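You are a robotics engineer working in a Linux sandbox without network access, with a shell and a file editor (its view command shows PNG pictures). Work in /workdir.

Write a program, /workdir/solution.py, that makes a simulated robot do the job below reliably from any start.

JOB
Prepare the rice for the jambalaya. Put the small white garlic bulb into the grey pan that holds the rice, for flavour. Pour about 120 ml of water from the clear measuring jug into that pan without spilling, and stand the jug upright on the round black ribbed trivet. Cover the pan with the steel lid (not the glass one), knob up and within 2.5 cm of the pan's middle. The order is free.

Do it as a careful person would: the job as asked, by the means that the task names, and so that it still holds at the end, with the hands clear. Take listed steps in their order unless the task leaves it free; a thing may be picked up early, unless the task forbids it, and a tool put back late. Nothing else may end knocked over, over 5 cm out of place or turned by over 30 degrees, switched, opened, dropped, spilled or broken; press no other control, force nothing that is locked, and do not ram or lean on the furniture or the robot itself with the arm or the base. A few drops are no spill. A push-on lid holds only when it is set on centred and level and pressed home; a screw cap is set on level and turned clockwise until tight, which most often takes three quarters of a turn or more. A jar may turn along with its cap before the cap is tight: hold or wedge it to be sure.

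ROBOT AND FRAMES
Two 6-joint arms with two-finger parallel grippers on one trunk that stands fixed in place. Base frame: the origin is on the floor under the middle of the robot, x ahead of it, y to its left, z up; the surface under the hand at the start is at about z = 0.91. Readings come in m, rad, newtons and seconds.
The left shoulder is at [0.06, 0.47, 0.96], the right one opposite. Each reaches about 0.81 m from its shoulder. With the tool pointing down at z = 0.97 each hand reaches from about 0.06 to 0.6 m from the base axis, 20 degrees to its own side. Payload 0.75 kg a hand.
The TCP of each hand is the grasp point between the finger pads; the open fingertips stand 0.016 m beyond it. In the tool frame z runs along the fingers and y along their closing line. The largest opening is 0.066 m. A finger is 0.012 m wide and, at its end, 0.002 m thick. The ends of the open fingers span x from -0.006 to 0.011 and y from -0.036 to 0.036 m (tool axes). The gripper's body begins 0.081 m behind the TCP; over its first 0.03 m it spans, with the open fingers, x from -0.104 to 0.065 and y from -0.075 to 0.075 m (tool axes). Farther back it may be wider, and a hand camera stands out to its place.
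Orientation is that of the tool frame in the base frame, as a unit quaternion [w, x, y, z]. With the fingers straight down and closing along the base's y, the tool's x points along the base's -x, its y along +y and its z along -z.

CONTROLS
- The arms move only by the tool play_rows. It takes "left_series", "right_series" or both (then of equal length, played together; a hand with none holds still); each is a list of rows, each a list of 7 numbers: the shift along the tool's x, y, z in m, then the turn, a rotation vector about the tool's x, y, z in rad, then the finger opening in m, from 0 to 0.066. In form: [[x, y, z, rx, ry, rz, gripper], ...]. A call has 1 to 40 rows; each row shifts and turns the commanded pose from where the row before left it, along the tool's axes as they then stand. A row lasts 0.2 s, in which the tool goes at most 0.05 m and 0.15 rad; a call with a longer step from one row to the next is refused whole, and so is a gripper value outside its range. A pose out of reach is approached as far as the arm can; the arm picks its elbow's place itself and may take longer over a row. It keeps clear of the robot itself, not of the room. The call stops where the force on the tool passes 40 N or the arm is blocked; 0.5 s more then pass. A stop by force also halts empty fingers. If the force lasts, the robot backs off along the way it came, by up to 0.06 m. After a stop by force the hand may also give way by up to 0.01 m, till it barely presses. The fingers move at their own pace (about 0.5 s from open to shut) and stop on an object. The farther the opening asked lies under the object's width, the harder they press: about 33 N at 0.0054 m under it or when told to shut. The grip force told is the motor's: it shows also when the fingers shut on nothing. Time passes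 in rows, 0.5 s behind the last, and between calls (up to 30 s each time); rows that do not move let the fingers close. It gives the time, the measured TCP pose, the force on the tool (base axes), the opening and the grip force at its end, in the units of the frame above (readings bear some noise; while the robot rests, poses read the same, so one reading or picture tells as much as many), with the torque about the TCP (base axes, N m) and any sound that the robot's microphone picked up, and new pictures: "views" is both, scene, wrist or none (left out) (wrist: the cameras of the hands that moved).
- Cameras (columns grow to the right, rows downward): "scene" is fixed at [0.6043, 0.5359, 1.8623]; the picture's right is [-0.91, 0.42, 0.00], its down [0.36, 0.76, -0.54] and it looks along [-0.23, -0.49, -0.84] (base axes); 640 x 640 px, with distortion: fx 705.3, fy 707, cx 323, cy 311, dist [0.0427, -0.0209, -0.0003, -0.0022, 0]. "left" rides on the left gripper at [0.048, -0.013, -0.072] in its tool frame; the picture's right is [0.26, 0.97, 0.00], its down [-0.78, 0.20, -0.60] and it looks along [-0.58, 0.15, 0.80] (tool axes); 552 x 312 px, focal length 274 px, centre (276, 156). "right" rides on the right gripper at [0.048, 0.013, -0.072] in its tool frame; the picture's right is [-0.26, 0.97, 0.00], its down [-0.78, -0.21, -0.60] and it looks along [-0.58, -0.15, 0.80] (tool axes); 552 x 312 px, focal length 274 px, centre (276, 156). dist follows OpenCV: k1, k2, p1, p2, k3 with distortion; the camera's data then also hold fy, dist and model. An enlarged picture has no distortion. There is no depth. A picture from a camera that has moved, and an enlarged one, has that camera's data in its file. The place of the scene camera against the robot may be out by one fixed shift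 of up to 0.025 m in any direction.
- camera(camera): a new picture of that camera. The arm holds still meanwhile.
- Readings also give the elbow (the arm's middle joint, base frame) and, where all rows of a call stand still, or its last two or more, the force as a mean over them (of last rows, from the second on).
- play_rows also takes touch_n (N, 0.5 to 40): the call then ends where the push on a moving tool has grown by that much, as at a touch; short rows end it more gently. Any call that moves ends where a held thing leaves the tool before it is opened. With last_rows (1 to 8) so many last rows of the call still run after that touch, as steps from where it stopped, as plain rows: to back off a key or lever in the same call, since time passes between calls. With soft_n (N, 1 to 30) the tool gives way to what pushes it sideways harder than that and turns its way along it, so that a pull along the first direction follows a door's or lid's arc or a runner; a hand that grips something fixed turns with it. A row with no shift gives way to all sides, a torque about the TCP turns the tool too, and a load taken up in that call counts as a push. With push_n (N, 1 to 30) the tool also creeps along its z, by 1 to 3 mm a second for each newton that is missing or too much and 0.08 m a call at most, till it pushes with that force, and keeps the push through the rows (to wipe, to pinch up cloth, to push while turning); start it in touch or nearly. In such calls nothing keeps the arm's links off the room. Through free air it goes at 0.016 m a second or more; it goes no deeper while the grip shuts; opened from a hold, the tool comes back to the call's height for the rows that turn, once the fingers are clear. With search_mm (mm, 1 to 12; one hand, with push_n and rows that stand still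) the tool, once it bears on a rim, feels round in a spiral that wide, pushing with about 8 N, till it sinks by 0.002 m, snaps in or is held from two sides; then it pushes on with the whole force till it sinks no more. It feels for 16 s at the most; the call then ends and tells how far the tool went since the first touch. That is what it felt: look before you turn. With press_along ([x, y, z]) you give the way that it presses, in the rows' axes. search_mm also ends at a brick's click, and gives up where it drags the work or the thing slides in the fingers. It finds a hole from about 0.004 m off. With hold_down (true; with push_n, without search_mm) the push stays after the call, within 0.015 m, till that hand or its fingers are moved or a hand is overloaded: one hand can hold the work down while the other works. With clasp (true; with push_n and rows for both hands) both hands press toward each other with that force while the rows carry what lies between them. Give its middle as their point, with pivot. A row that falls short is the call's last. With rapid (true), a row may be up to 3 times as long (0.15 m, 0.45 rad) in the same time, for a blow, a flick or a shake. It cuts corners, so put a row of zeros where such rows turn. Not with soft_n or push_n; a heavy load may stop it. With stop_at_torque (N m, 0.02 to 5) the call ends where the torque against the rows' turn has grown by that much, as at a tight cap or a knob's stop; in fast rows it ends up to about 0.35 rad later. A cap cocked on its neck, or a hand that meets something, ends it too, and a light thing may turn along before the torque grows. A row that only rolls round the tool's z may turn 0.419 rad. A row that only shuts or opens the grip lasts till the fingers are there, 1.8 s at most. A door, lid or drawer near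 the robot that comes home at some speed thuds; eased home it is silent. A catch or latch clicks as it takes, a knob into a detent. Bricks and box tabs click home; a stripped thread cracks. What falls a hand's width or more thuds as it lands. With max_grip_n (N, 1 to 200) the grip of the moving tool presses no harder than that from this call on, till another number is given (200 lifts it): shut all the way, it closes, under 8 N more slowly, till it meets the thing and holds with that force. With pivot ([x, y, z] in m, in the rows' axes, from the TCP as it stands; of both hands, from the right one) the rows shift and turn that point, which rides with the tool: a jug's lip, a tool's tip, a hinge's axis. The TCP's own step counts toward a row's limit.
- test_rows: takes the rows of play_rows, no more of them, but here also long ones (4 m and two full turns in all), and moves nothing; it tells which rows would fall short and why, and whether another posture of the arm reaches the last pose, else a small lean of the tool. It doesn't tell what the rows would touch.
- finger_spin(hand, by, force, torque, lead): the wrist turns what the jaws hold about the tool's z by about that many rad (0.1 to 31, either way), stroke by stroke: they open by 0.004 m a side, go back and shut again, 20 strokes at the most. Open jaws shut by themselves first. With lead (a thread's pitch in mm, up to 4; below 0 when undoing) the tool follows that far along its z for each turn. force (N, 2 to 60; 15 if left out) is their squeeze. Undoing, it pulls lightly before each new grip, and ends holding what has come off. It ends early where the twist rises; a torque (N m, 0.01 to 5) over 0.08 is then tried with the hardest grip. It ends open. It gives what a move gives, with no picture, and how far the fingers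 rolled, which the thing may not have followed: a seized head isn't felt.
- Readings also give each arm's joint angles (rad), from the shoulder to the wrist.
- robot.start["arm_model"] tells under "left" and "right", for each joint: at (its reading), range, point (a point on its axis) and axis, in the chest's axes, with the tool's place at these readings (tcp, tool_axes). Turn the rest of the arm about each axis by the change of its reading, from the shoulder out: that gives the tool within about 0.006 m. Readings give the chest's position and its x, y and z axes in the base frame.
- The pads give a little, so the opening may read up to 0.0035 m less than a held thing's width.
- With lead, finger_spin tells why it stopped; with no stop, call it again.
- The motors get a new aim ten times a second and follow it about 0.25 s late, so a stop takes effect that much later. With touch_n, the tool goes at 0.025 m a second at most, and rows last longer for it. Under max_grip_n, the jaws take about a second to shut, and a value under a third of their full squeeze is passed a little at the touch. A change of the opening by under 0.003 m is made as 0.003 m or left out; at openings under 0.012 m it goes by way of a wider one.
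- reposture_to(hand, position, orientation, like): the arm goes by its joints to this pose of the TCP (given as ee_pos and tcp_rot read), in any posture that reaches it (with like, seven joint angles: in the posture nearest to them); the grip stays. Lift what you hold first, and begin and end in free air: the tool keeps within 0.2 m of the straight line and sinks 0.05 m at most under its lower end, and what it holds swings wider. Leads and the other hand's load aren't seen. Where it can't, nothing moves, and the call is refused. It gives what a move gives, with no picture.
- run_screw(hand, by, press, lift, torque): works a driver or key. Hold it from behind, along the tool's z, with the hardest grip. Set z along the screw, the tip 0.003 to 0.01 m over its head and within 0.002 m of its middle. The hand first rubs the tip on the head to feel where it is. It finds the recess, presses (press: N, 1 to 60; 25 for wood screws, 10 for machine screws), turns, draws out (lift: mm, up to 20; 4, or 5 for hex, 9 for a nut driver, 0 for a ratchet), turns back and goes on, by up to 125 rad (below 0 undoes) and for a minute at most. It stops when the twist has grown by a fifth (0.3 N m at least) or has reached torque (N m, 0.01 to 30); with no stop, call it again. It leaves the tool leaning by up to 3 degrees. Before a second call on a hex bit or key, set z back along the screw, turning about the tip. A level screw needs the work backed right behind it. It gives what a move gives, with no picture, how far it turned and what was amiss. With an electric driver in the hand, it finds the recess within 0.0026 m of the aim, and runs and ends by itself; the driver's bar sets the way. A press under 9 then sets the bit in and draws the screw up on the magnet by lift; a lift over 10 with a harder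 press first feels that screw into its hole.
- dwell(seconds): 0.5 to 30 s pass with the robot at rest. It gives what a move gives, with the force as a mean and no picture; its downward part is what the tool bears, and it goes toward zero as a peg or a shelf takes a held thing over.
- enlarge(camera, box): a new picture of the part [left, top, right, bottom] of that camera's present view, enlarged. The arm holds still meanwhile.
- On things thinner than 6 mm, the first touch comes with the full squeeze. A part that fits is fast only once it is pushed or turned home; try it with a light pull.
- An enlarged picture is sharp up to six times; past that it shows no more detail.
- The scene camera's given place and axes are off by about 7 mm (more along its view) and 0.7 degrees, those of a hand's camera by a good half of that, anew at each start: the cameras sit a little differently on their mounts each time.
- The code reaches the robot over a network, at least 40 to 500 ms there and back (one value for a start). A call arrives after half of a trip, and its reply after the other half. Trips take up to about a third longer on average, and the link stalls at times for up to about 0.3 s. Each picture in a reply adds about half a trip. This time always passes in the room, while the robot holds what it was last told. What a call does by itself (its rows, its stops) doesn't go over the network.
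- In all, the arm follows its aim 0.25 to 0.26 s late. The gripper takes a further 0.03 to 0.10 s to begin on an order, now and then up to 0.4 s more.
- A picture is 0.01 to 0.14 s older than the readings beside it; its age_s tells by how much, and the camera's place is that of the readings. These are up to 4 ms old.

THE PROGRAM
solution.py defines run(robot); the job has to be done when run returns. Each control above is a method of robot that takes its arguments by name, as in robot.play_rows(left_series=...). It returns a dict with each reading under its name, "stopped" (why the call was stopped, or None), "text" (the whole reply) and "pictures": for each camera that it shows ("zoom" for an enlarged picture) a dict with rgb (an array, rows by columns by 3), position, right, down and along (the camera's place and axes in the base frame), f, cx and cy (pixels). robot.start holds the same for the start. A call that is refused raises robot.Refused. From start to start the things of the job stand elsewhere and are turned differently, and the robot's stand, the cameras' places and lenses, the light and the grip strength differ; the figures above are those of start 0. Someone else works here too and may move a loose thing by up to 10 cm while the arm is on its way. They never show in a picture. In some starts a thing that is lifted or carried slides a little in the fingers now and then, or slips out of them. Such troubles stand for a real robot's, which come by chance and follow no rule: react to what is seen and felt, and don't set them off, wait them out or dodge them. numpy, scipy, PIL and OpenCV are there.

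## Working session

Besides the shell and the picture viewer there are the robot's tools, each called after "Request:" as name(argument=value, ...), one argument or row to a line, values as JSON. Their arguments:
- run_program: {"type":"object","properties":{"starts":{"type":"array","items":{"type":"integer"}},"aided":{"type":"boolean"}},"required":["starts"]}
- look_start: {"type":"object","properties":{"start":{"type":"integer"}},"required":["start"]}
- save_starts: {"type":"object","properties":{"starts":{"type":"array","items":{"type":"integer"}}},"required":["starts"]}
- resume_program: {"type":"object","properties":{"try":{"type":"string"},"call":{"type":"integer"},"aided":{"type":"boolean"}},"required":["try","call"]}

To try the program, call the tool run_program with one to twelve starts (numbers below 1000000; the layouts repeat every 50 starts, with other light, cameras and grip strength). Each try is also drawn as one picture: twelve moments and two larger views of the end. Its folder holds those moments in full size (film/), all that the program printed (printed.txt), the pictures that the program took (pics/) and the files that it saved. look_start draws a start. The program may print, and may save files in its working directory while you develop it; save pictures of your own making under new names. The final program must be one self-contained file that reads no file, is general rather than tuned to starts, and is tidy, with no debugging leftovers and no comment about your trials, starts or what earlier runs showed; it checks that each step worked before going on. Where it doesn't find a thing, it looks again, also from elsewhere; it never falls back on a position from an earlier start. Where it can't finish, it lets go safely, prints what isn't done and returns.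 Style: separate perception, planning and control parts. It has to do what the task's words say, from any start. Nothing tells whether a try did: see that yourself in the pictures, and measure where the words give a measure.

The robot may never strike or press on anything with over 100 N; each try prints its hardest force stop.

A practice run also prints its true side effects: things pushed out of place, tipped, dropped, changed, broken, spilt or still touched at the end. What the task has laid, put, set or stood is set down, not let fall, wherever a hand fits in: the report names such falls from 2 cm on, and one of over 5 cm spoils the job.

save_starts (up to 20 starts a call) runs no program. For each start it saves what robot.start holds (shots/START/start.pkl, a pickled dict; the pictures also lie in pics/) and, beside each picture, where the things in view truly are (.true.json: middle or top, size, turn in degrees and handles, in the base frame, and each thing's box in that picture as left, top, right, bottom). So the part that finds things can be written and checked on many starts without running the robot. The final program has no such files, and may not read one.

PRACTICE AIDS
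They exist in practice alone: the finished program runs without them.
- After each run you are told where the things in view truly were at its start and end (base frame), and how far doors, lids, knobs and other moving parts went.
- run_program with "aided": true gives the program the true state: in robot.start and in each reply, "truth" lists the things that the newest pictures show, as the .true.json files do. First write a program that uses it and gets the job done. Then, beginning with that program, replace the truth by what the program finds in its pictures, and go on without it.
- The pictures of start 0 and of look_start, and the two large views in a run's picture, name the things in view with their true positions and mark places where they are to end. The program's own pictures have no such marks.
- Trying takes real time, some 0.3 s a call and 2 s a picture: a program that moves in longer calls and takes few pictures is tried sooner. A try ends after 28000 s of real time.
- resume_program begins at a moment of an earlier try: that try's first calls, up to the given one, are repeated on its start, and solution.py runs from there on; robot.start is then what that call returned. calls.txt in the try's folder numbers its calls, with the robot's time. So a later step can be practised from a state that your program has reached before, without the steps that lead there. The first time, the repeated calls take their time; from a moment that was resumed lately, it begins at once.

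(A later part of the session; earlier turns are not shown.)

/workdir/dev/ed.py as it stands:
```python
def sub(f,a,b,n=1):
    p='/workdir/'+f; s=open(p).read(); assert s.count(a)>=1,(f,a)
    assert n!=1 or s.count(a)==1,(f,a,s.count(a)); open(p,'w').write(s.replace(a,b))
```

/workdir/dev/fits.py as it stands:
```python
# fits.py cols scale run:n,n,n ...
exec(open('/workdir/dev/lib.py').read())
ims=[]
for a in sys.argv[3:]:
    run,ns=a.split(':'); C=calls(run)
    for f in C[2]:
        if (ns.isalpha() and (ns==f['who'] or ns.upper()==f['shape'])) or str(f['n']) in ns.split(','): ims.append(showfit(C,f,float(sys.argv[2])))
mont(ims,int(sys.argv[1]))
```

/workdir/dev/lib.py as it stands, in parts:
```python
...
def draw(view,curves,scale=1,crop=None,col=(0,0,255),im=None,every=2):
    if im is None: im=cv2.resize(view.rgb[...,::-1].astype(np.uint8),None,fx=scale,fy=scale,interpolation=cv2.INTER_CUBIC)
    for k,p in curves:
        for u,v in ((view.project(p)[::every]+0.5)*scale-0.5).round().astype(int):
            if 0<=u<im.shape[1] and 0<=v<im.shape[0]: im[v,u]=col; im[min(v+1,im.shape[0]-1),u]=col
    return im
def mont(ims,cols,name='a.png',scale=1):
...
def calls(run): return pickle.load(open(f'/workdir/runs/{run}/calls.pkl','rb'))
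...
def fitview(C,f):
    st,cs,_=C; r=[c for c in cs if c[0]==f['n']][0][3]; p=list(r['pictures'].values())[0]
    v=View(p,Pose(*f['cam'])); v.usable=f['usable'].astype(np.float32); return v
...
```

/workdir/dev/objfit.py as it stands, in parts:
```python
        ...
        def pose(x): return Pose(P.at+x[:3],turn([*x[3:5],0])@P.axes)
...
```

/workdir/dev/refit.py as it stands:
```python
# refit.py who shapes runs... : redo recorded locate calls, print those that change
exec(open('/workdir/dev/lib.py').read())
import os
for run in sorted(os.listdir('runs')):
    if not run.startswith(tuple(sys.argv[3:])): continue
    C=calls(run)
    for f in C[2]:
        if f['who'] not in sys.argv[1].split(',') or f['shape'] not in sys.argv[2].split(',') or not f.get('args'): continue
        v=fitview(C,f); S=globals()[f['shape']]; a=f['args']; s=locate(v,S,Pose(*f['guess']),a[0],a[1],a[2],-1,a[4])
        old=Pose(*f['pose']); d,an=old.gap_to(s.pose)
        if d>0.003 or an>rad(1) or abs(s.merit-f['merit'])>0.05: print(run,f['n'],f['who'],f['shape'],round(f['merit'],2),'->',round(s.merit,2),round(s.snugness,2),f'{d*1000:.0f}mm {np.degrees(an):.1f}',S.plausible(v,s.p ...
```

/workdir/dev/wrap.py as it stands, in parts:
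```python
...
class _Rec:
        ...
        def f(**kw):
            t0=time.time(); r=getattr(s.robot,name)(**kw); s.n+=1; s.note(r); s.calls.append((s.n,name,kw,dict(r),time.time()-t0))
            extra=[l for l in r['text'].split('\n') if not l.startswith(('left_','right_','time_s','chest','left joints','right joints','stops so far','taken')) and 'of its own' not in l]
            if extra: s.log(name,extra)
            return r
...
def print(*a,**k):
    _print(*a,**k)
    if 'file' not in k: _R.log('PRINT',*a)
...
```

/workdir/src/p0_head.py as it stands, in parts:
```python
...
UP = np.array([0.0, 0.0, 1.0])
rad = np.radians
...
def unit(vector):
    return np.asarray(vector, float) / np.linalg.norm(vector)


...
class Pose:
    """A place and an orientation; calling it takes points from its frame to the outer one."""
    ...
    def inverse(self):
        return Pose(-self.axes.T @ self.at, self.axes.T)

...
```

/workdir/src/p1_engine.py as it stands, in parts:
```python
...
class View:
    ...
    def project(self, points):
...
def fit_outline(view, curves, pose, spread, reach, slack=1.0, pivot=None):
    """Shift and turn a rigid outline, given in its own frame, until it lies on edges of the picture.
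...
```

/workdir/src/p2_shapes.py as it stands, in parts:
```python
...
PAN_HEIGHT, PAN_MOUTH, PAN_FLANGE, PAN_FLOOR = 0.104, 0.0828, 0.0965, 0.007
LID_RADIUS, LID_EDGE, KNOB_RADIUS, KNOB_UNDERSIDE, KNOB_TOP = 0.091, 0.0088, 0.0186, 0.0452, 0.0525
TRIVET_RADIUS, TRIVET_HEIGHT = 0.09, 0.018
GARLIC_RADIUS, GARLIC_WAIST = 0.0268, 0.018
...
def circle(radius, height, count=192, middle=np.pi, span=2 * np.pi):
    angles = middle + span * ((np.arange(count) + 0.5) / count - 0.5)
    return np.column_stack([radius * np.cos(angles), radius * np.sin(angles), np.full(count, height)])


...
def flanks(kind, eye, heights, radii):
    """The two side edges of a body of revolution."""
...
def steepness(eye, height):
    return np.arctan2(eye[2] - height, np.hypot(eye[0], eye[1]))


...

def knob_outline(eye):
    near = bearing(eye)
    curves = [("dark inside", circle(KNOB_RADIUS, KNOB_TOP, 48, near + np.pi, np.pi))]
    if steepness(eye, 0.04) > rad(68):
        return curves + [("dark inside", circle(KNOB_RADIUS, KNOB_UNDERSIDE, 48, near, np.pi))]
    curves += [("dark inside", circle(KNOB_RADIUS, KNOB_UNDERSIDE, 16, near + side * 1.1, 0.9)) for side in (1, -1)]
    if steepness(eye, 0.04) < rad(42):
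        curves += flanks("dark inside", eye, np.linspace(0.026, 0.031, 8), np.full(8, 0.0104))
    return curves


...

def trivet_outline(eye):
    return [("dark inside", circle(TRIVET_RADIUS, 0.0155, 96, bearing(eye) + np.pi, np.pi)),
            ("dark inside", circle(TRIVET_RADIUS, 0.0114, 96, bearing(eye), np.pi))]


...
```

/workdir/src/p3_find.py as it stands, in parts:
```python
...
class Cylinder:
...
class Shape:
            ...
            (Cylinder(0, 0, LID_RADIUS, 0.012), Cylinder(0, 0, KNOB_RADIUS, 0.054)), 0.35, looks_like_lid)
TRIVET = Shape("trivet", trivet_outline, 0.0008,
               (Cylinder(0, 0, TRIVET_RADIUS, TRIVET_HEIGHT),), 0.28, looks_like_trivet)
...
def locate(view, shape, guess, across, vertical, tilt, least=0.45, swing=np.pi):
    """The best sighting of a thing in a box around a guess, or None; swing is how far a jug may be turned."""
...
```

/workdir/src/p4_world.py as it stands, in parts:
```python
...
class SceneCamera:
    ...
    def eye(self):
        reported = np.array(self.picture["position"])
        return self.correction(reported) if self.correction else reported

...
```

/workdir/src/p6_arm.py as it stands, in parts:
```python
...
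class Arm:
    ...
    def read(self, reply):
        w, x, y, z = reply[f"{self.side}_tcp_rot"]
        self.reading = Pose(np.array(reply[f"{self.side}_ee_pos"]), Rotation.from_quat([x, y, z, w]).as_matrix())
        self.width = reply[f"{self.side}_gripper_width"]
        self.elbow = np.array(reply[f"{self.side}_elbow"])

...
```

```bash
cd /workdir; sed -i "s/ or not f.get('args'): continue/ or not f.get('args') or not f['pose']: continue/" dev/refit.py; time python3 dev/refit.py confirm,home_in,sight_held LID,PAN,GARLIC,TRIVET 019; grep -n -E "home_in|register|grip |PRINT" runs/018_start10/log.txt | tail -12 | cut -c1-170;  grep -n -E "home_in|register|grip |PRINT" runs/019_start26/log.txt | tail -22 | cut -c1-170
```

```text
019_start0 149 confirm TRIVET 0.53 -> 0.55 0.53 7mm 0.5 True
019_start0 176 home_in LID 0.57 -> 0.66 0.51 0mm 0.5 True
019_start1 123 home_in LID 0.52 -> 0.8 0.71 4mm 1.3 True
019_start1 125 home_in LID 0.54 -> 0.79 0.68 3mm 1.2 True
019_start1 128 home_in LID 0.35 -> 0.67 0.53 9mm 1.7 True
019_start26 21 home_in GARLIC 0.83 -> 0.8 0.64 8mm 0.2 True
019_start26 129 home_in LID 0.53 -> 0.58 0.52 2mm 0.7 True
019_start26 140 home_in LID 0.44 -> 0.44 0.33 15mm 0.6 True
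019_start26 163 home_in LID 0.3 -> 0.4 0.27 10mm 0.6 True
019_start27 21 home_in GARLIC 0.82 -> 0.79 0.62 8mm 0.0 True
019_start27 168 home_in LID 0.49 -> 0.6 0.48 3mm 1.6 True
019_start48 153 home_in LID 0.48 -> 0.57 0.42 3mm 1.7 True
019_start48 170 confirm LID 0.52 -> 0.9 0.82 10mm 1.0 True
019_start5 4 confirm PAN 0.87 -> 0.9 0.7 6mm 0.2 True
39:[61 156s] register sup 0.73/0.70 tcp [2, -5, -2] turn [-0.9 -0.7 -0.4]
49:[70 171s] grip jug rim=True width 0.0026 truth [0.352, -0.29, 0.983]
59:[86 204s] register sup 0.75/0.75 tcp [1, -5, -1] turn [-1.  -0.6 -0.5]
69:[94 217s] grip jug rim=False width 0.0073 truth [0.346, -0.283, 0.983]
106:[149 425s] PRINT Water poured into the pan: 114 ml
108:[153 439s] register sup 0.78/1.00 tcp [-2, -1, 1] turn [ 0.   0.3 -0.1]
111:[156 453s] register sup 0.63/0.65 tcp [-7, -9, 0] turn [ 0.3  3.7 -2.7]
112:[157 453s] home_in steel lid sup 0.49/0.40/0.68 shift [4, -2, -1] turn [-0.  0. -0.] tilt 0.0 
114:[159 456s] home_in steel lid sup 0.40/0.29/0.68 shift [12, -3, 0] turn [-0.  0. -0.] tilt 0.0 
117:[163 461s] home_in steel lid sup 0.25/0.19/0.61 REJECTED shift [-3, 2, 4] turn [-0. -0. -0.] tilt 0.0 
120:[165 464s] grip steel lid rim=False width 0.0294 truth [0.661, 0.355, 0.937]
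132:[184 497s] PRINT Done.
16:[25 46s] home_in garlic sup 0.92/0.72/1.00 shift [0, -2, -3] turn [ 0. -0.  0.] tilt 0.0 
20:[28 50s] home_in garlic sup 0.84/0.68/1.00 shift [0, -1, -2] turn [ 0. -0.  0.] tilt 0.0 
22:[29 52s] grip garlic rim=False width 0.0538 truth [0.366, 0.214, 0.936]
26:[33 64s] register sup 0.70/0.51 tcp [-1, -2, 5] turn [ 0.8 -0.1 -0.6]
35:[58 149s] register sup 0.68/0.56 tcp [-12, -4, 5] turn [0.1 1.5 2.6]
40:[65 164s] register sup 0.69/0.60 tcp [-3, -1, 3] turn [ 2.3 -0.3  0.2]
52:[77 184s] grip jug rim=False width 0.0096 truth [0.368, -0.362, 0.982]
87:[122 301s] PRINT Water poured into the pan: 119 ml
89:[126 314s] register sup 0.87/0.37 tcp [0, 1, 0] turn [-0.2 -0.1 -0.2]
92:[128 324s] register sup 0.51/0.50 tcp [3, 1, -2] turn [ 1.  -2.9  3.6]
93:[129 324s] home_in steel lid sup 0.57/0.48/0.56 shift [0, 0, 0] turn [ 0. -0.  0.] tilt 0.0 
95:[133 330s] home_in steel lid sup 0.31/0.23/0.60 REJECTED shift [5, -9, -5] turn [-0. -0. -0.] tilt 0.0 
100:[140 362s] home_in steel lid sup 0.44/0.30/0.64 shift [6, -12, 6] turn [ 0. -0.  0.] tilt 0.0 
102:[146 393s] grip raised Setback('the fingers missed the steel lid')
103:[150 415s] PRINT Trying again, because the fingers missed the steel lid.
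105:[153 422s] register sup 0.85/0.35 tcp [0, 1, 1] turn [-0.2 -0.  -0.3]
108:[159 438s] register sup 0.62/0.43 tcp [5, 4, -2] turn [-0.2 -1.7  3.5]
109:[160 438s] home_in steel lid sup 0.54/0.44/0.58 shift [0, 0, 0] turn [-0.  0. -0.] tilt 0.0 
111:[163 442s] home_in steel lid sup 0.30/0.19/0.62 REJECTED shift [11, -10, -2] turn [ 0. -0.  0.] tilt 0.0 
116:[171 473s] home_in steel lid sup 0.46/0.33/0.61 shift [6, -6, 4] turn [ 0. -0.  0.] tilt 0.0 
118:[174 487s] grip steel lid rim=False width 0.0317 truth [0.703, 0.092, 0.937]
129:[195 553s] PRINT Done.
real	0m25.747s
user	0m25.527s
sys	0m0.736s
```

```bash
cd /workdir; python3 dev/fits.py 3 1.0 018_start10:157,159,163 019_start26:129,133,140 019_start1:123,125,128 019_start26:160,163,171 && echo ok
```

```text
ok
```

View /workdir/pics/a.png

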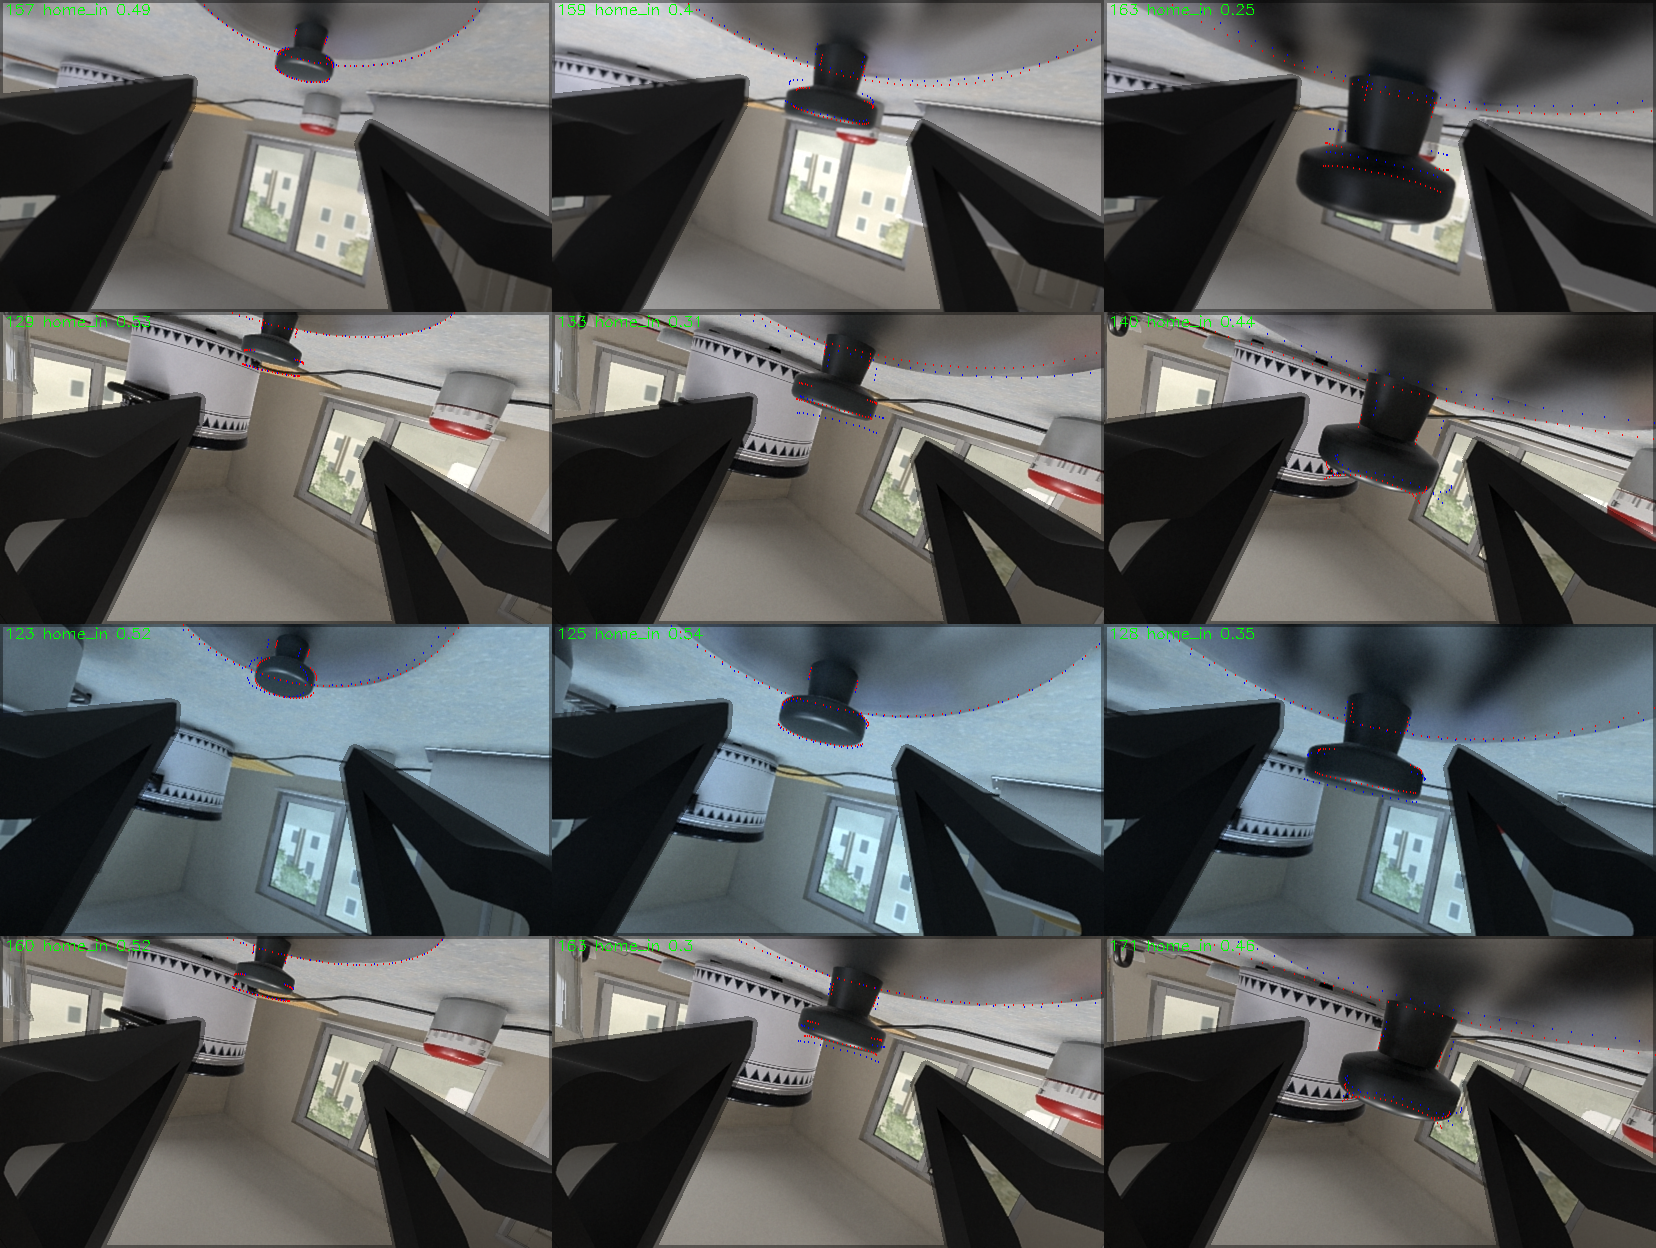

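```bash
cd /workdir; cat > dev/knob.py <<'E'
exec(open('/workdir/dev/lib.py').read())
ims=[]
for run,n,c in [('018_start10',163,(272,150)),('019_start1',128,(262,125)),('019_start26',140,(278,125)),('019_start26',171,(298,130))]:
    C=calls(run); f=[f for f in C[2] if f['n']==n][0]; v=fitview(C,f)
    g=Pose(*f['guess']); print(run,n,g.inverse()(v.camera.at))
    im=(255*(v.rgb[...,::-1]/255)**0.55).astype(np.uint8)[c[1]-100:c[1]+100,c[0]-100:c[0]+100][::-1,::-1]
    ims.append(cv2.resize(im,None,fx=3.5,fy=3.5,interpolation=cv2.INTER_CUBIC))
mont(ims,2)
E
python3 dev/knob.py
```

```text
018_start10 163 [-0.0812  0.0316  0.0474]
019_start1 128 [-0.0684  0.0529  0.0542]
019_start26 140 [-0.0666  0.053   0.026 ]
019_start26 171 [-0.0681  0.0516  0.0266]
```

View /workdir/pics/a.png

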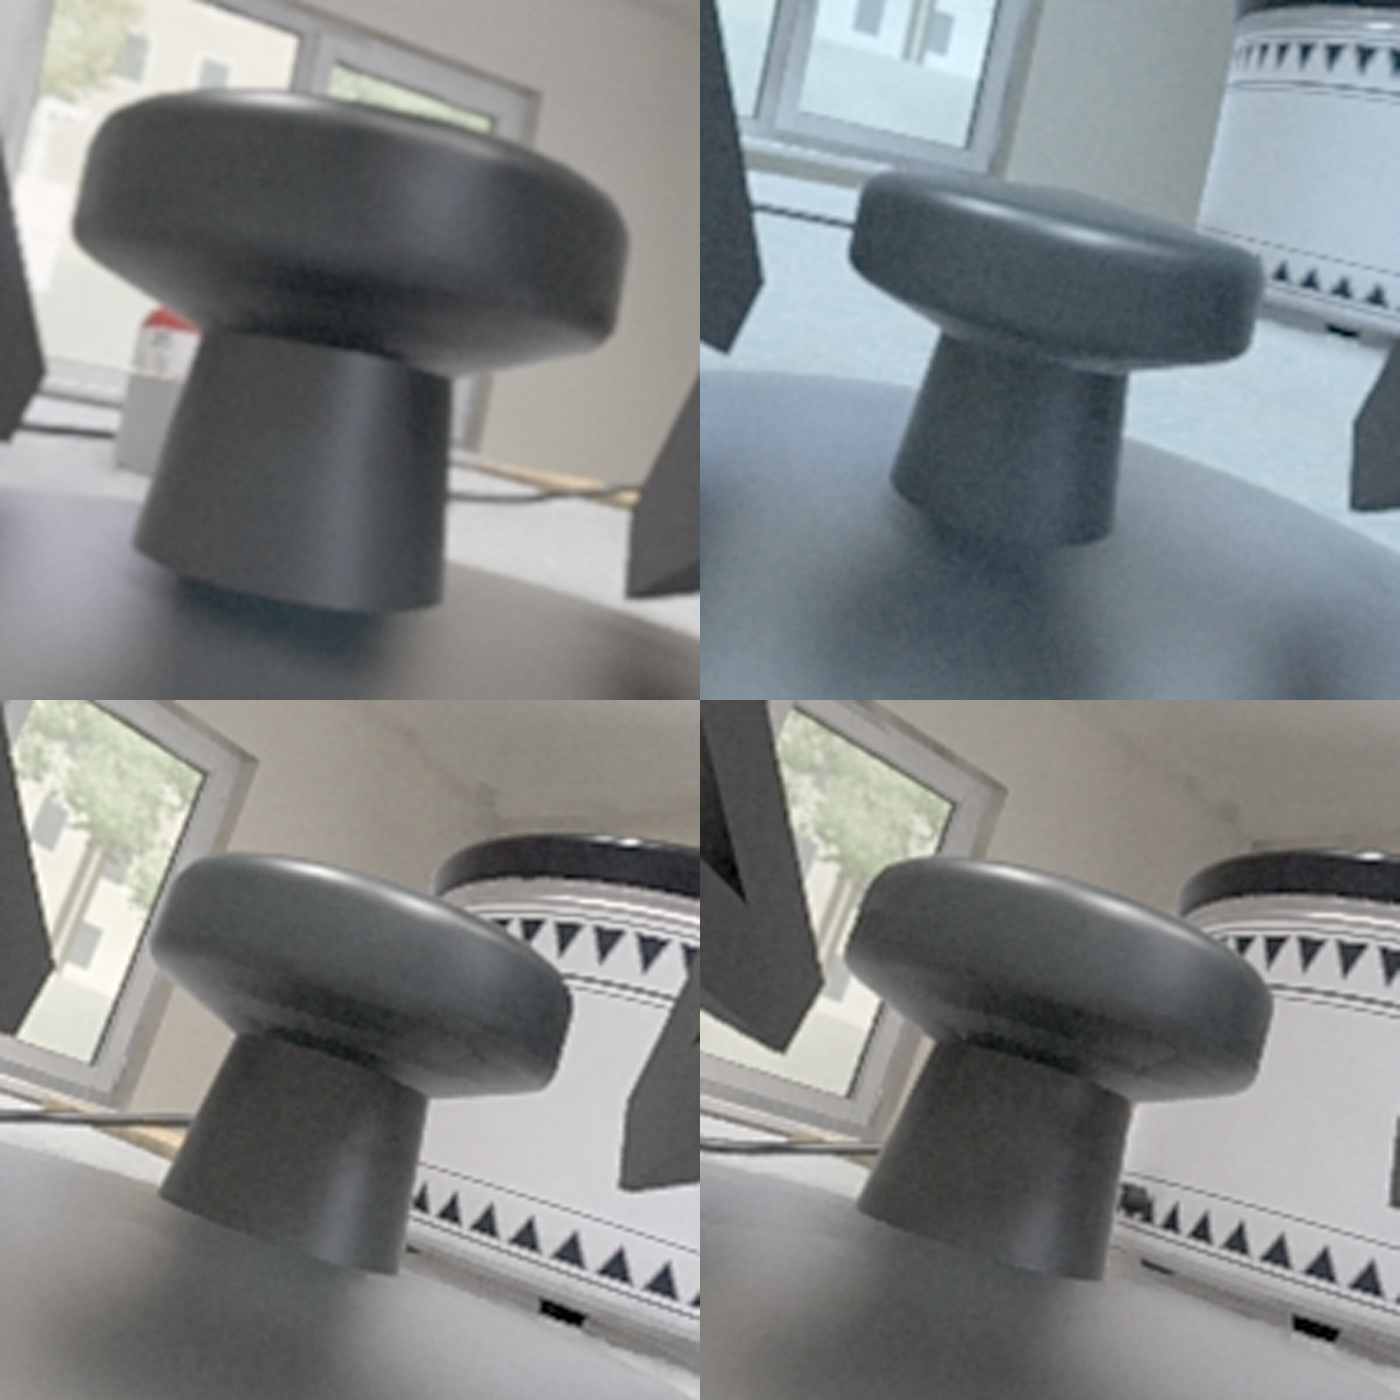

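```bash
cd /workdir; python3 - <<'E'
exec(open('dev/ed.py').read())
s=open('src/p2_shapes.py').read()
a=s.index('def knob_outline(eye):'); b=s.index('def trivet_outline')
s=s[:a]+'''def silhouette(points, eye, count):
    """The edge of a small convex body with these points on it, once round from its lowest place."""
    along = unit(points.mean(axis=0) - eye)
    right = unit(np.cross(along, UP + [1e-3, 0, 0]))
    local = (points - eye) @ np.column_stack([right, np.cross(right, along), along])
    flat = 1000 * local[:, :2] / local[:, 2:]
    hull = cv2.convexHull(flat.astype(np.float32), returnPoints=False).ravel()
    hull = np.roll(hull, -np.arctan2(flat[hull, 0], -flat[hull, 1]).__mod__(2 * np.pi).argmin())
    lengths = np.linalg.norm(flat[hull] - flat[np.roll(hull, 1)], axis=1).cumsum()
    shares = (np.arange(count) + 0.5) / count * lengths[-1] + lengths[0] / 2
    return np.column_stack([np.interp(shares, lengths, each, period=lengths[-1]) for each in points[hull].T])


def knob_outline(eye):
    """The knob's head, without the part that lies on the stem and on its mirror image; from aside, the stem too."""
    head = silhouette(np.concatenate([circle(radius, height, 48) for radius, height in KNOB_HEAD]), eye, 104)
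    curves = [("dark inside", head if steepness(eye, 0.04) > rad(68) else head[12:-12])]
    if steepness(eye, 0.04) < rad(42):
        heights = np.linspace(0.026, 0.036 if steepness(eye, 0.04) < rad(20) else 0.031, 12)
        curves += flanks("dark inside", eye, heights, np.interp(heights, *KNOB_STEM))
    return curves


def lid_outline(eye):
    """From low down, the lid's dome hides its far edge."""
    ring, fall = circle(1.0, 0.0), (LID_DOME - LID_EDGE) / LID_RADIUS ** 2
    radii = np.minimum(ring @ eye + np.sqrt((ring @ eye) ** 2 + max(eye[2] - LID_DOME, 0.002) / fall), LID_RADIUS)
    return [("step", ring * radii[:, None] + UP * (LID_DOME - fall * radii[:, None] ** 2))] + knob_outline(eye)


'''+s[b:]
s=s.replace('''LID_RADIUS, LID_EDGE, KNOB_RADIUS, KNOB_UNDERSIDE, KNOB_TOP = 0.091, 0.0088, 0.0186, 0.0452, 0.0525
''','''LID_RADIUS, LID_EDGE, LID_DOME = 0.091, 0.0088, 0.024
KNOB_RADIUS, KNOB_UNDERSIDE, KNOB_TOP = 0.0186, 0.0452, 0.0525
KNOB_HEAD = [(0.0088, 0.0388), (0.018, 0.0435), (0.0186, 0.045), (0.0186, 0.0505), (0.017, 0.0527), (0.002, 0.0545)]
KNOB_STEM = [(0.024, 0.0388), (0.0104, 0.0088)]
''')
open('src/p2_shapes.py','w').write(s)
sub('src/p3_find.py','''TRIVET = Shape(''','''KNOB = Shape("knob", knob_outline, 0.0004, (Cylinder(0, 0, KNOB_RADIUS, 0.054),), 0.5)
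TRIVET = Shape(''')
E
cat > dev/knob2.py <<'E'
exec(open('/workdir/dev/lib.py').read())
import os
V=[]
for run in sorted(os.listdir('runs')):
    if not run.startswith(('017','018','019')): continue
    C=calls(run)
    for f in C[2]:
        if f['shape']=='LID' and f['who']=='home_in':
            v=fitview(C,f); g=Pose(*f['guess']); V.append((run,f['n'],v,g,f))
ims=[]
for run,n,v,g,f in V:
    t0=time.time(); s=locate(v,KNOB,g,0.025,0.02,0.002,-1)
    e=g.inverse()(v.camera.at)
    print(run,n,'dist %.3f steep %.0f'%(np.linalg.norm(e-UP*.045),np.degrees(steepness(e,.04))),'old',f['merit'] and round(f['merit'],2),'new %.2f/%.2f/%.2f'%(s.support,s.snugness,s.shown),((s.pose(UP*.045)-g(UP*.045))*1000).round(),'old',f['pose'] and ((Pose(*f['pose'])(UP*.045)-g(UP*.045))*1000).round(),'tilt %.1f'%np.degrees(s.pose.tilt),'%.2fs'%(time.time()-t0))
    im=(255*(v.rgb[...,::-1]/255)**0.6).astype(np.uint8); im=cv2.resize(im,None,fx=2,fy=2,interpolation=cv2.INTER_CUBIC)
    draw(v,[(k,s.pose(p)) for k,p in KNOB.curves(v,s.pose)],2,im=im,every=1)
    c=(v.project(s.pose(UP*.04))*2).astype(int); im=np.pad(im,((200,200),(200,200),(0,0)))[c[1]+40:c[1]+360,c[0]+40:c[0]+360].copy(); cv2.putText(im,f'{run[2:]} {n}',(4,14),0,0.5,(0,255,0),1); ims.append(im)
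mont(ims[-30:],6)
E
python3 dev/knob2.py
```

```text
017_start15 110 dist 0.186 steep 11 old 0.65 new 0.57/0.54/1.00 [-3.  0.  2.] old [ 2. -0. -0.] tilt 0.1 0.13s
017_start15 113 dist 0.120 steep -0 old 0.47 new 0.80/0.59/1.00 [-4.  2.  5.] old [ 7.  3. 12.] tilt 0.0 0.19s
017_start15 116 dist 0.083 steep -10 old 0.38 new 0.85/0.62/0.88 [-12.   1.  -5.] old [-14.  -0.   4.] tilt 0.0 0.50s
017_start7 109 dist 0.183 steep 26 old 0.49 new 0.88/0.82/1.00 [ 2. -0. -0.] old [ 1.  0. -0.] tilt 1.0 0.12s
017_start7 112 dist 0.119 steep 19 old 0.44 new 0.86/0.81/1.00 [-2. -3. -4.] old [-0. -3. -4.] tilt 1.2 0.14s
017_start7 115 dist 0.086 steep 8 old 0.35 new 0.84/0.76/1.00 [-3. -1. -1.] old [-2. -1. -0.] tilt 0.7 0.20s
018_start10 157 dist 0.192 steep 23 old 0.49 new 0.85/0.71/1.00 [-1.  0.  1.] old [ 4. -2. -1.] tilt 1.1 0.08s
018_start10 159 dist 0.123 steep 13 old 0.4 new 0.57/0.41/1.00 [-5.  4.  5.] old [12. -3. -0.] tilt 0.0 0.18s
018_start10 163 dist 0.087 steep 5 old 0.25 new 0.63/0.53/1.00 [-18.   6.   8.] old [-3.  2.  4.] tilt 0.0 0.27s
018_start11 162 dist 0.180 steep 22 old 0.81 new 0.90/0.87/1.00 [-0. -0.  1.] old [-0. -0.  0.] tilt 0.5 0.09s
018_start11 165 dist 0.119 steep 13 old 0.7 new 0.75/0.61/1.00 [ 0.  0. -0.] old [-1.  0. -0.] tilt 0.7 0.24s
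018_start11 168 dist 0.084 steep 5 old 0.44 new 0.84/0.67/1.00 [1. 1. 0.] old [3. 2. 2.] tilt 0.2 0.28s
018_start21 144 dist 0.189 steep 44 old 0.88 new 0.80/0.75/1.00 [-1.  0.  2.] old [ 0.  0. -0.] tilt 0.1 0.07s
018_start21 146 dist 0.120 steep 35 old 0.79 new 0.82/0.75/1.00 [-1.  2.  2.] old [-0.  2.  1.] tilt 0.4 0.15s
018_start21 150 dist 0.084 steep 25 old 0.67 new 0.86/0.82/1.00 [-1.  1.  1.] old [-1.  1.  0.] tilt 0.7 0.16s
018_start30 190 dist 0.191 steep 34 old 0.81 new 0.81/0.78/1.00 [1. 0. 0.] old [0. 0. 0.] tilt 0.3 0.07s
018_start30 195 dist 0.121 steep 26 old 0.8 new 0.84/0.81/1.00 [-0. -2.  1.] old [-0. -2.  0.] tilt 0.7 0.11s
018_start30 198 dist 0.085 steep 18 old 0.69 new 0.72/0.67/1.00 [-0. -1.  1.] old [-0. -1. -0.] tilt 0.8 0.15s
019_start0 173 dist 0.192 steep 21 old 0.82 new 0.88/0.86/1.00 [1. 0. 1.] old [0. 0. 0.] tilt 0.4 0.06s
019_start0 176 dist 0.116 steep 12 old 0.57 new 0.79/0.64/1.00 [ 2. -3.  2.] old [ 2. -3.  1.] tilt 0.5 0.13s
019_start0 179 dist 0.083 steep 2 old 0.37 new 0.75/0.60/1.00 [-1. -2.  1.] old [ 0. -2.  5.] tilt 0.0 0.22s
019_start1 123 dist 0.187 steep 27 old 0.52 new 0.85/0.83/1.00 [3. 4. 0.] old [0. 7. 1.] tilt 0.7 0.07s
019_start1 125 dist 0.121 steep 19 old 0.54 new 0.88/0.86/1.00 [ 1. -1. -1.] old [-1.  1. -1.] tilt 1.0 0.12s
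019_start1 128 dist 0.087 steep 9 old 0.35 new 0.70/0.56/1.00 [ 2. -2. -1.] old [10. -7. -4.] tilt 0.5 0.15s
019_start26 129 dist 0.184 steep 8 old 0.53 new 0.55/0.45/1.00 [ 4. -6. -1.] old [-0.  0. -0.] tilt 0.5 0.06s
019_start26 133 dist 0.123 steep 2 old 0.31 new 0.49/0.40/1.00 [-3. -1. -6.] old [ 5. -9. -5.] tilt 0.0 0.12s
019_start26 140 dist 0.087 steep -9 old 0.44 new 0.60/0.37/1.00 [-6. -1. -7.] old [  6. -12.   6.] tilt 0.0 0.19s
019_start26 160 dist 0.187 steep 8 old 0.52 new 0.63/0.48/1.00 [-0.  0.  0.] old [-0.  0.  0.] tilt 0.4 0.06s
019_start26 163 dist 0.122 steep 1 old 0.3 new 0.70/0.51/1.00 [-0. -1. -4.] old [ 11. -10.  -2.] tilt 1.1 0.13s
019_start26 171 dist 0.087 steep -9 old 0.46 new 0.42/0.34/1.00 [10. -8. -2.] old [ 6. -6.  4.] tilt 0.0 0.23s
019_start27 165 dist 0.191 steep 15 old 0.88 new 0.89/0.84/1.00 [1. 0. 1.] old [-0. -0.  0.] tilt 0.7 0.07s
019_start27 168 dist 0.125 steep 8 old 0.49 new 0.75/0.51/1.00 [-0. -2.  1.] old [-1. -2.  0.] tilt 0.5 0.12s
019_start27 171 dist 0.090 steep -1 old 0.37 new 0.79/0.64/1.00 [ 1. -1.  1.] old [6. 0. 7.] tilt 0.1 0.16s
019_start48 147 dist 0.187 steep 22 old 0.78 new 0.88/0.86/0.96 [-0. -0.  1.] old [ 0.  0. -0.] tilt 0.4 0.06s
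019_start48 150 dist 0.116 steep 15 old 0.8 new 0.81/0.73/1.00 [-2.  2.  1.] old [-2.  2.  0.] tilt 0.8 0.13s
019_start48 153 dist 0.080 steep 7 old 0.48 new 0.74/0.59/1.00 [-2.  1.  1.] old [1. 3. 3.] tilt 0.0 0.23s
019_start5 132 dist 0.175 steep 36 old 0.86 new 0.83/0.80/1.00 [-1. -0.  2.] old [-0.  0. -0.] tilt 0.3 0.06s
019_start5 136 dist 0.109 steep 28 old 0.83 new 0.86/0.82/1.00 [-1.  1.  3.] old [-0.  1.  2.] tilt 0.6 0.13s
019_start5 139 dist 0.074 steep 16 old 0.71 new 0.82/0.73/1.00 [-1.  0.  1.] old [-1. -0.  1.] tilt 0.6 0.25s
019_start8 127 dist 0.188 steep 34 old 0.81 new 0.82/0.79/1.00 [ 1. -0.  0.] old [-0.  0. -0.] tilt 0.3 0.05s
019_start8 130 dist 0.124 steep 24 old 0.81 new 0.84/0.80/1.00 [-1. -1.  0.] old [-1. -1. -0.] tilt 0.9 0.16s
019_start8 133 dist 0.090 steep 15 old 0.73 new 0.83/0.70/1.00 [ 0. -0.  1.] old [ 1. -0. -0.] tilt 1.0 0.13s
```

View /workdir/pics/a.png

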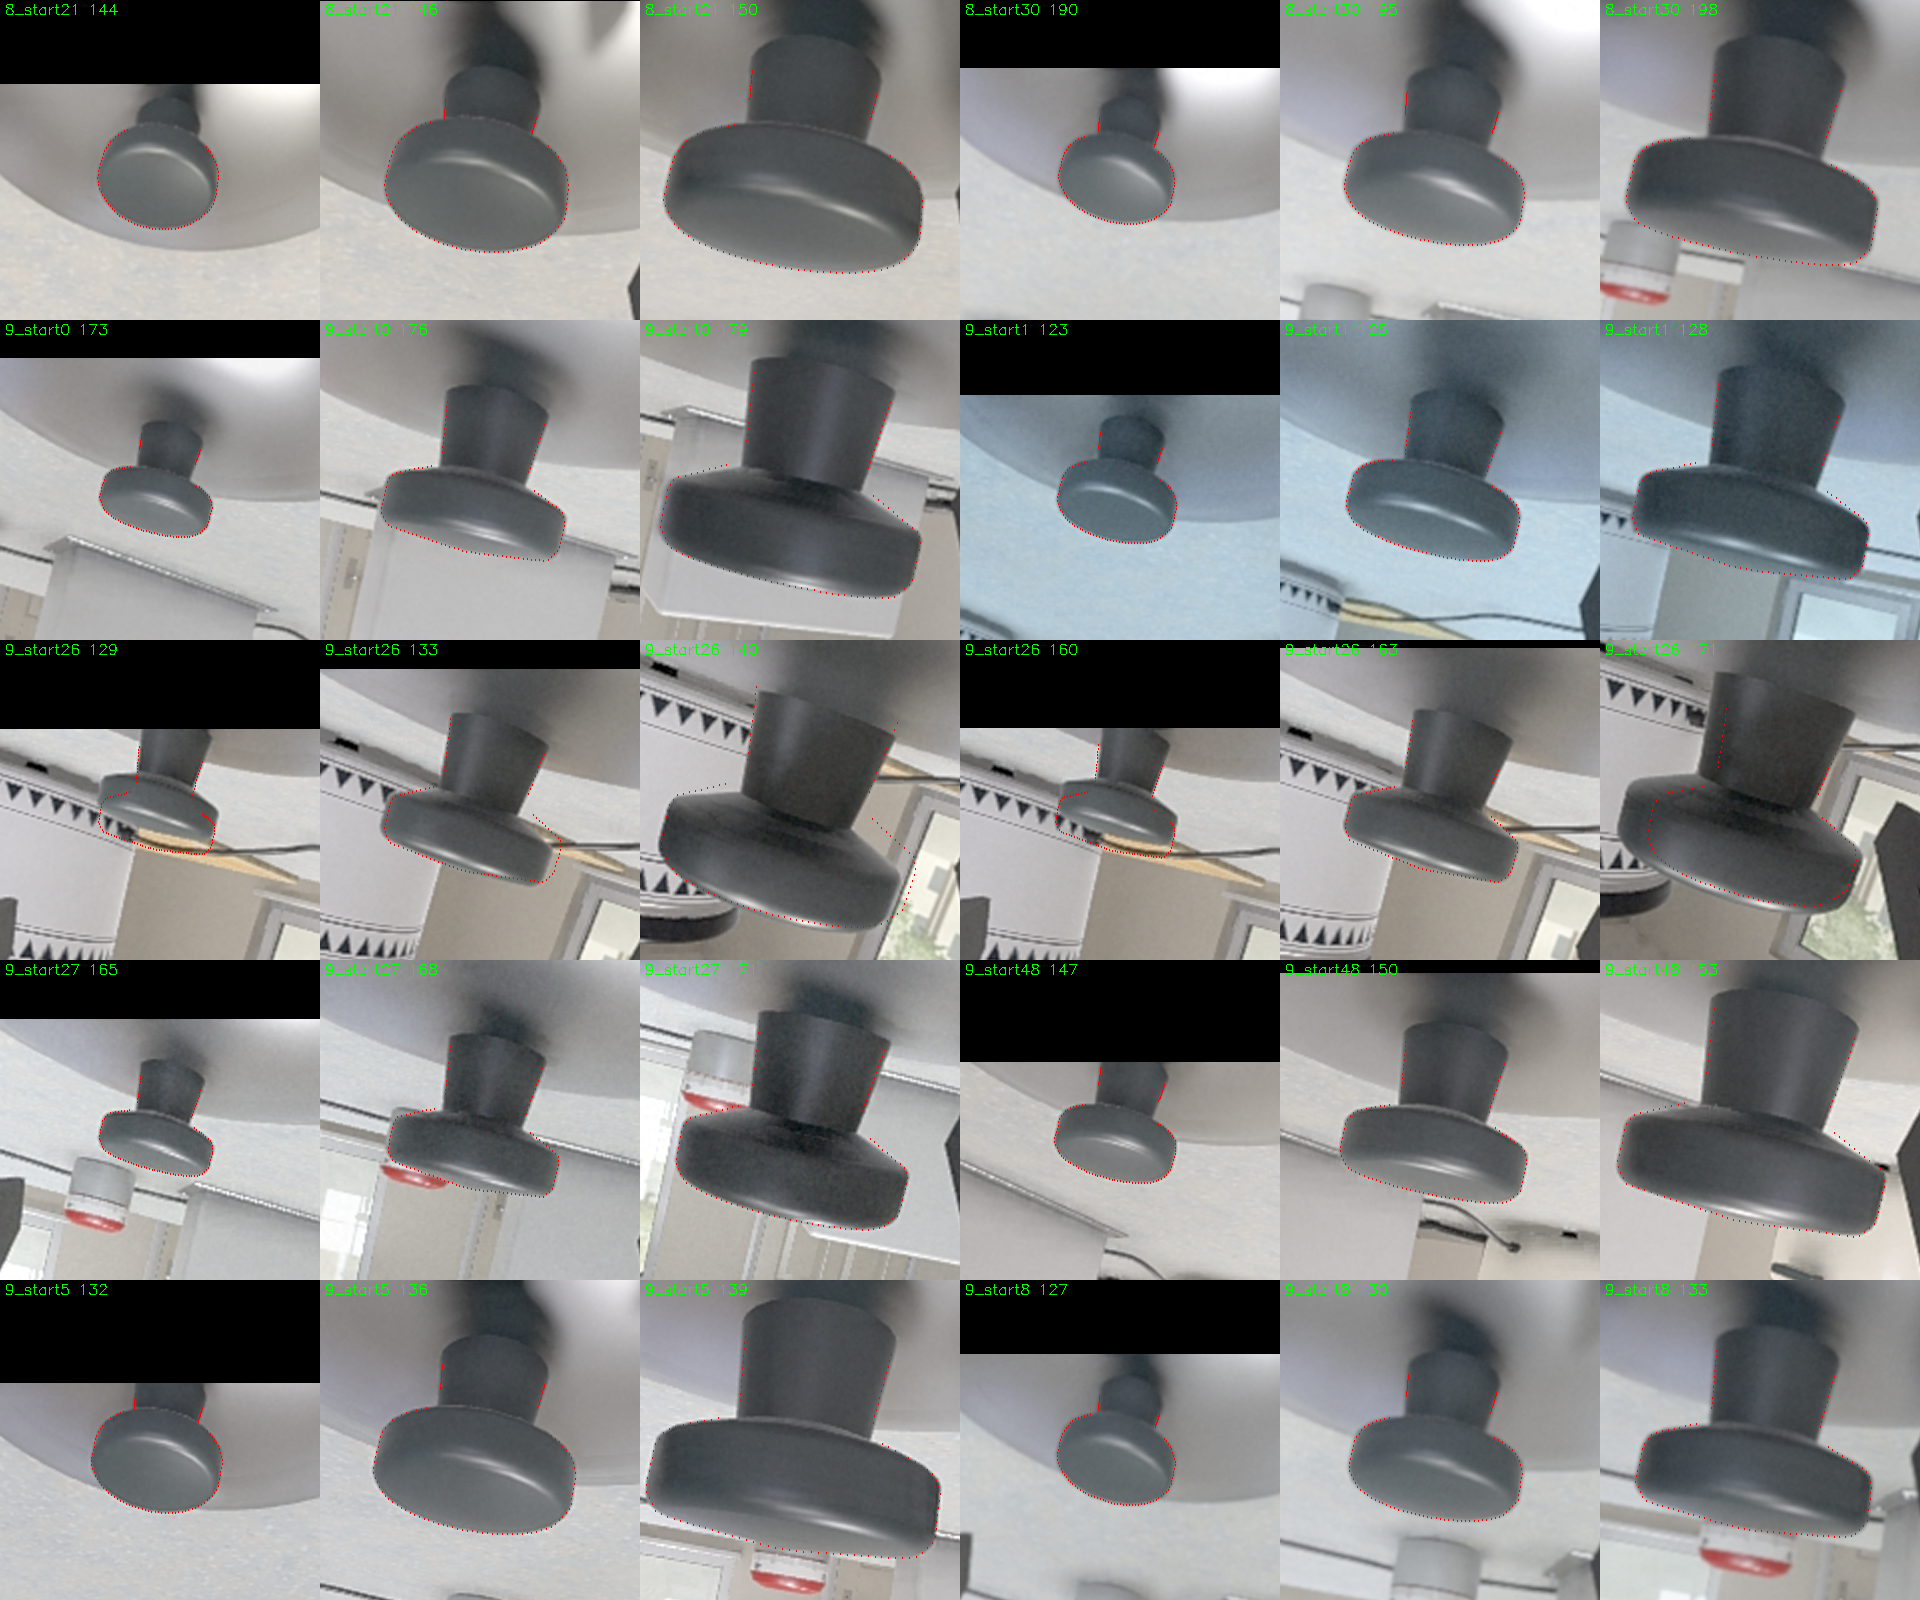

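```bash
cd /workdir; cat > dev/knob3.py <<'E'
exec(open('/workdir/dev/lib.py').read())
import os
V=[]
for run in sorted(os.listdir('runs')):
    if not run.startswith(('017','018','019')): continue
    C=calls(run)
    for f in C[2]:
        if f['shape']=='LID' and f['who']=='home_in':
            v=fitview(C,f); g=Pose(*f['guess'])
            if np.linalg.norm(g.inverse()(v.camera.at)-UP*.045)>0.15: continue
            s=locate(v,KNOB,g,0.025,0.02,0.03,-1)
            if s.support>0.7: V.append([v,s.pose])
print(len(V))
def setp(p):
    global KNOB_HEAD,KNOB_STEM
    KNOB_HEAD=[(p[0],p[1]),(p[2],p[3]),(0.0186,p[4]),(0.0186,p[5]),(p[6],p[7]),(0.002,p[8])]; KNOB_STEM=[(0.024,0.0388),(p[9],p[10])]
def score(p,keep=False):
    setp(p); tot=0
    for e in V:
        v,P=e; s=fit_outline(v,KNOB.curves(v,P),P,[0.002]*3+[0.02,0.02,1e-4],2.0,1.0); tot+=s.snugness
        if keep: e[1]=s.pose
    return tot/len(V)
p=np.array([0.0088,0.0398,0.018,0.0435,0.045,0.0505,0.017,0.0527,0.0545,0.0104,0.0088])
best=score(p,True); best=score(p,True); print(best)
for step in (0.0006,0.0004,0.0002):
    for k in (1,2,3,4,5,6,7,8,9,10):
        for sg in (1,-1):
            moved=False
            while True:
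                q=p.copy(); q[k]+=sg*step; sc=score(q)
                if sc>best+1e-3: p,best,moved=q,sc,True
                else: break
            if moved: break
    best=score(p,True); print(step,best,p.round(4),flush=True)
E
time python3 dev/knob3.py
```

```text
22
0.7200965387196158
0.0006 0.7334200852683118 [0.0088 0.0398 0.018  0.0435 0.045  0.0505 0.0164 0.0527 0.0545 0.011  0.0088]
0.0004 0.768054000103766 [0.0088 0.0398 0.018  0.0435 0.0454 0.0509 0.0168 0.0527 0.0545 0.0106 0.0092]
0.0002 0.7802628223964355 [0.0088 0.04   0.018  0.0435 0.0454 0.0509 0.0168 0.0527 0.0545 0.0106 0.009 ]
real	0m16.013s
user	0m15.543s
sys	0m0.772s
```

```bash
cd /workdir; python3 - <<'E'
exec(open('dev/ed.py').read())
sub('src/p2_shapes.py','''KNOB_HEAD = [(0.0088, 0.0388), (0.018, 0.0435), (0.0186, 0.045), (0.0186, 0.0505), (0.017, 0.0527), (0.002, 0.0545)]
KNOB_STEM = [(0.024, 0.0388), (0.0104, 0.0088)]''','''KNOB_HEAD = [(0.009, 0.04), (0.018, 0.0435), (0.0186, 0.0454), (0.0186, 0.0509), (0.0168, 0.0527), (0.002, 0.0545)]''')
sub('src/p2_shapes.py','np.interp(heights, *KNOB_STEM))','0.0132 - 0.108 * heights)')
E
cat > dev/knob4.py <<'E'
exec(open('/workdir/dev/lib.py').read())
import os,dataclasses
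V=[]
for run in sorted(os.listdir('runs')):
    if not run.startswith(('017','018','019')): continue
    C=calls(run)
    for f in C[2]:
        if f['shape']=='LID' and f['who']=='home_in':
            v=fitview(C,f); g=Pose(*f['guess']); V.append((run,f['n'],v,g,f))
res=[]
vs=[(4,0.002),(4,0.03),(3,0.03),(2,0.03),(3,0.06),(2,0.06)]
for run,n,v,g,f in V:
    row=[];t=[]
    for blur,tilt in vs:
        K=dataclasses.replace(KNOB,most_blur=blur); t0=time.time()
        s=locate(v,K,g,0.022,0.02,tilt,-1); row.append(s); t.append(time.time()-t0)
    b=max(row,key=lambda s:s.snugness)
    res.append([np.linalg.norm(s.pose(UP*.045)-b.pose(UP*.045)) for s in row]+t)
    if max(res[-1][:len(vs)])>0.002 or b.support<0.7: print(run,n,' '.join('%.2f/%.2f:%d'%(s.support,s.snugness,1000*e) for s,e in zip(row,res[-1])),((b.pose(UP*.045)-g(UP*.045))*1000).round(),'tilt %.1f'%np.degrees(b.pose.tilt))
print(np.mean(res,axis=0))
E
time python3 dev/knob4.py
```

```text
018_start10 157 0.85/0.72:2 0.85/0.80:1 0.85/0.80:1 0.85/0.80:1 0.86/0.83:0 0.86/0.83:0 [-2.  1.  2.] tilt 3.5
019_start26 129 0.62/0.46:10 0.78/0.70:0 0.78/0.70:0 0.78/0.70:0 0.78/0.73:0 0.78/0.73:0 [ 1. -4. -6.] tilt 3.9
019_start26 133 0.59/0.47:3 0.76/0.63:0 0.76/0.63:0 0.76/0.63:0 0.76/0.66:0 0.76/0.66:0 [-1. -4. -6.] tilt 4.3
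019_start26 140 0.58/0.42:3 0.62/0.45:3 0.62/0.45:3 0.62/0.45:3 0.84/0.73:0 0.84/0.73:0 [-3. -4. -5.] tilt 7.3
019_start26 160 0.59/0.53:4 0.73/0.71:0 0.73/0.71:0 0.73/0.71:0 0.73/0.71:0 0.73/0.71:0 [ 2. -2. -4.] tilt 2.2
019_start26 171 0.54/0.38:2 0.57/0.44:1 0.57/0.44:1 0.57/0.44:1 0.82/0.72:0 0.82/0.72:0 [-2. -1. -4.] tilt 6.4
[0.0009 0.0003 0.0003 0.0003 0.     0.     0.0915 0.0813 0.0784 0.0784 0.5075 0.5028]
real	0m57.608s
user	0m57.299s
sys	0m2.823s
```

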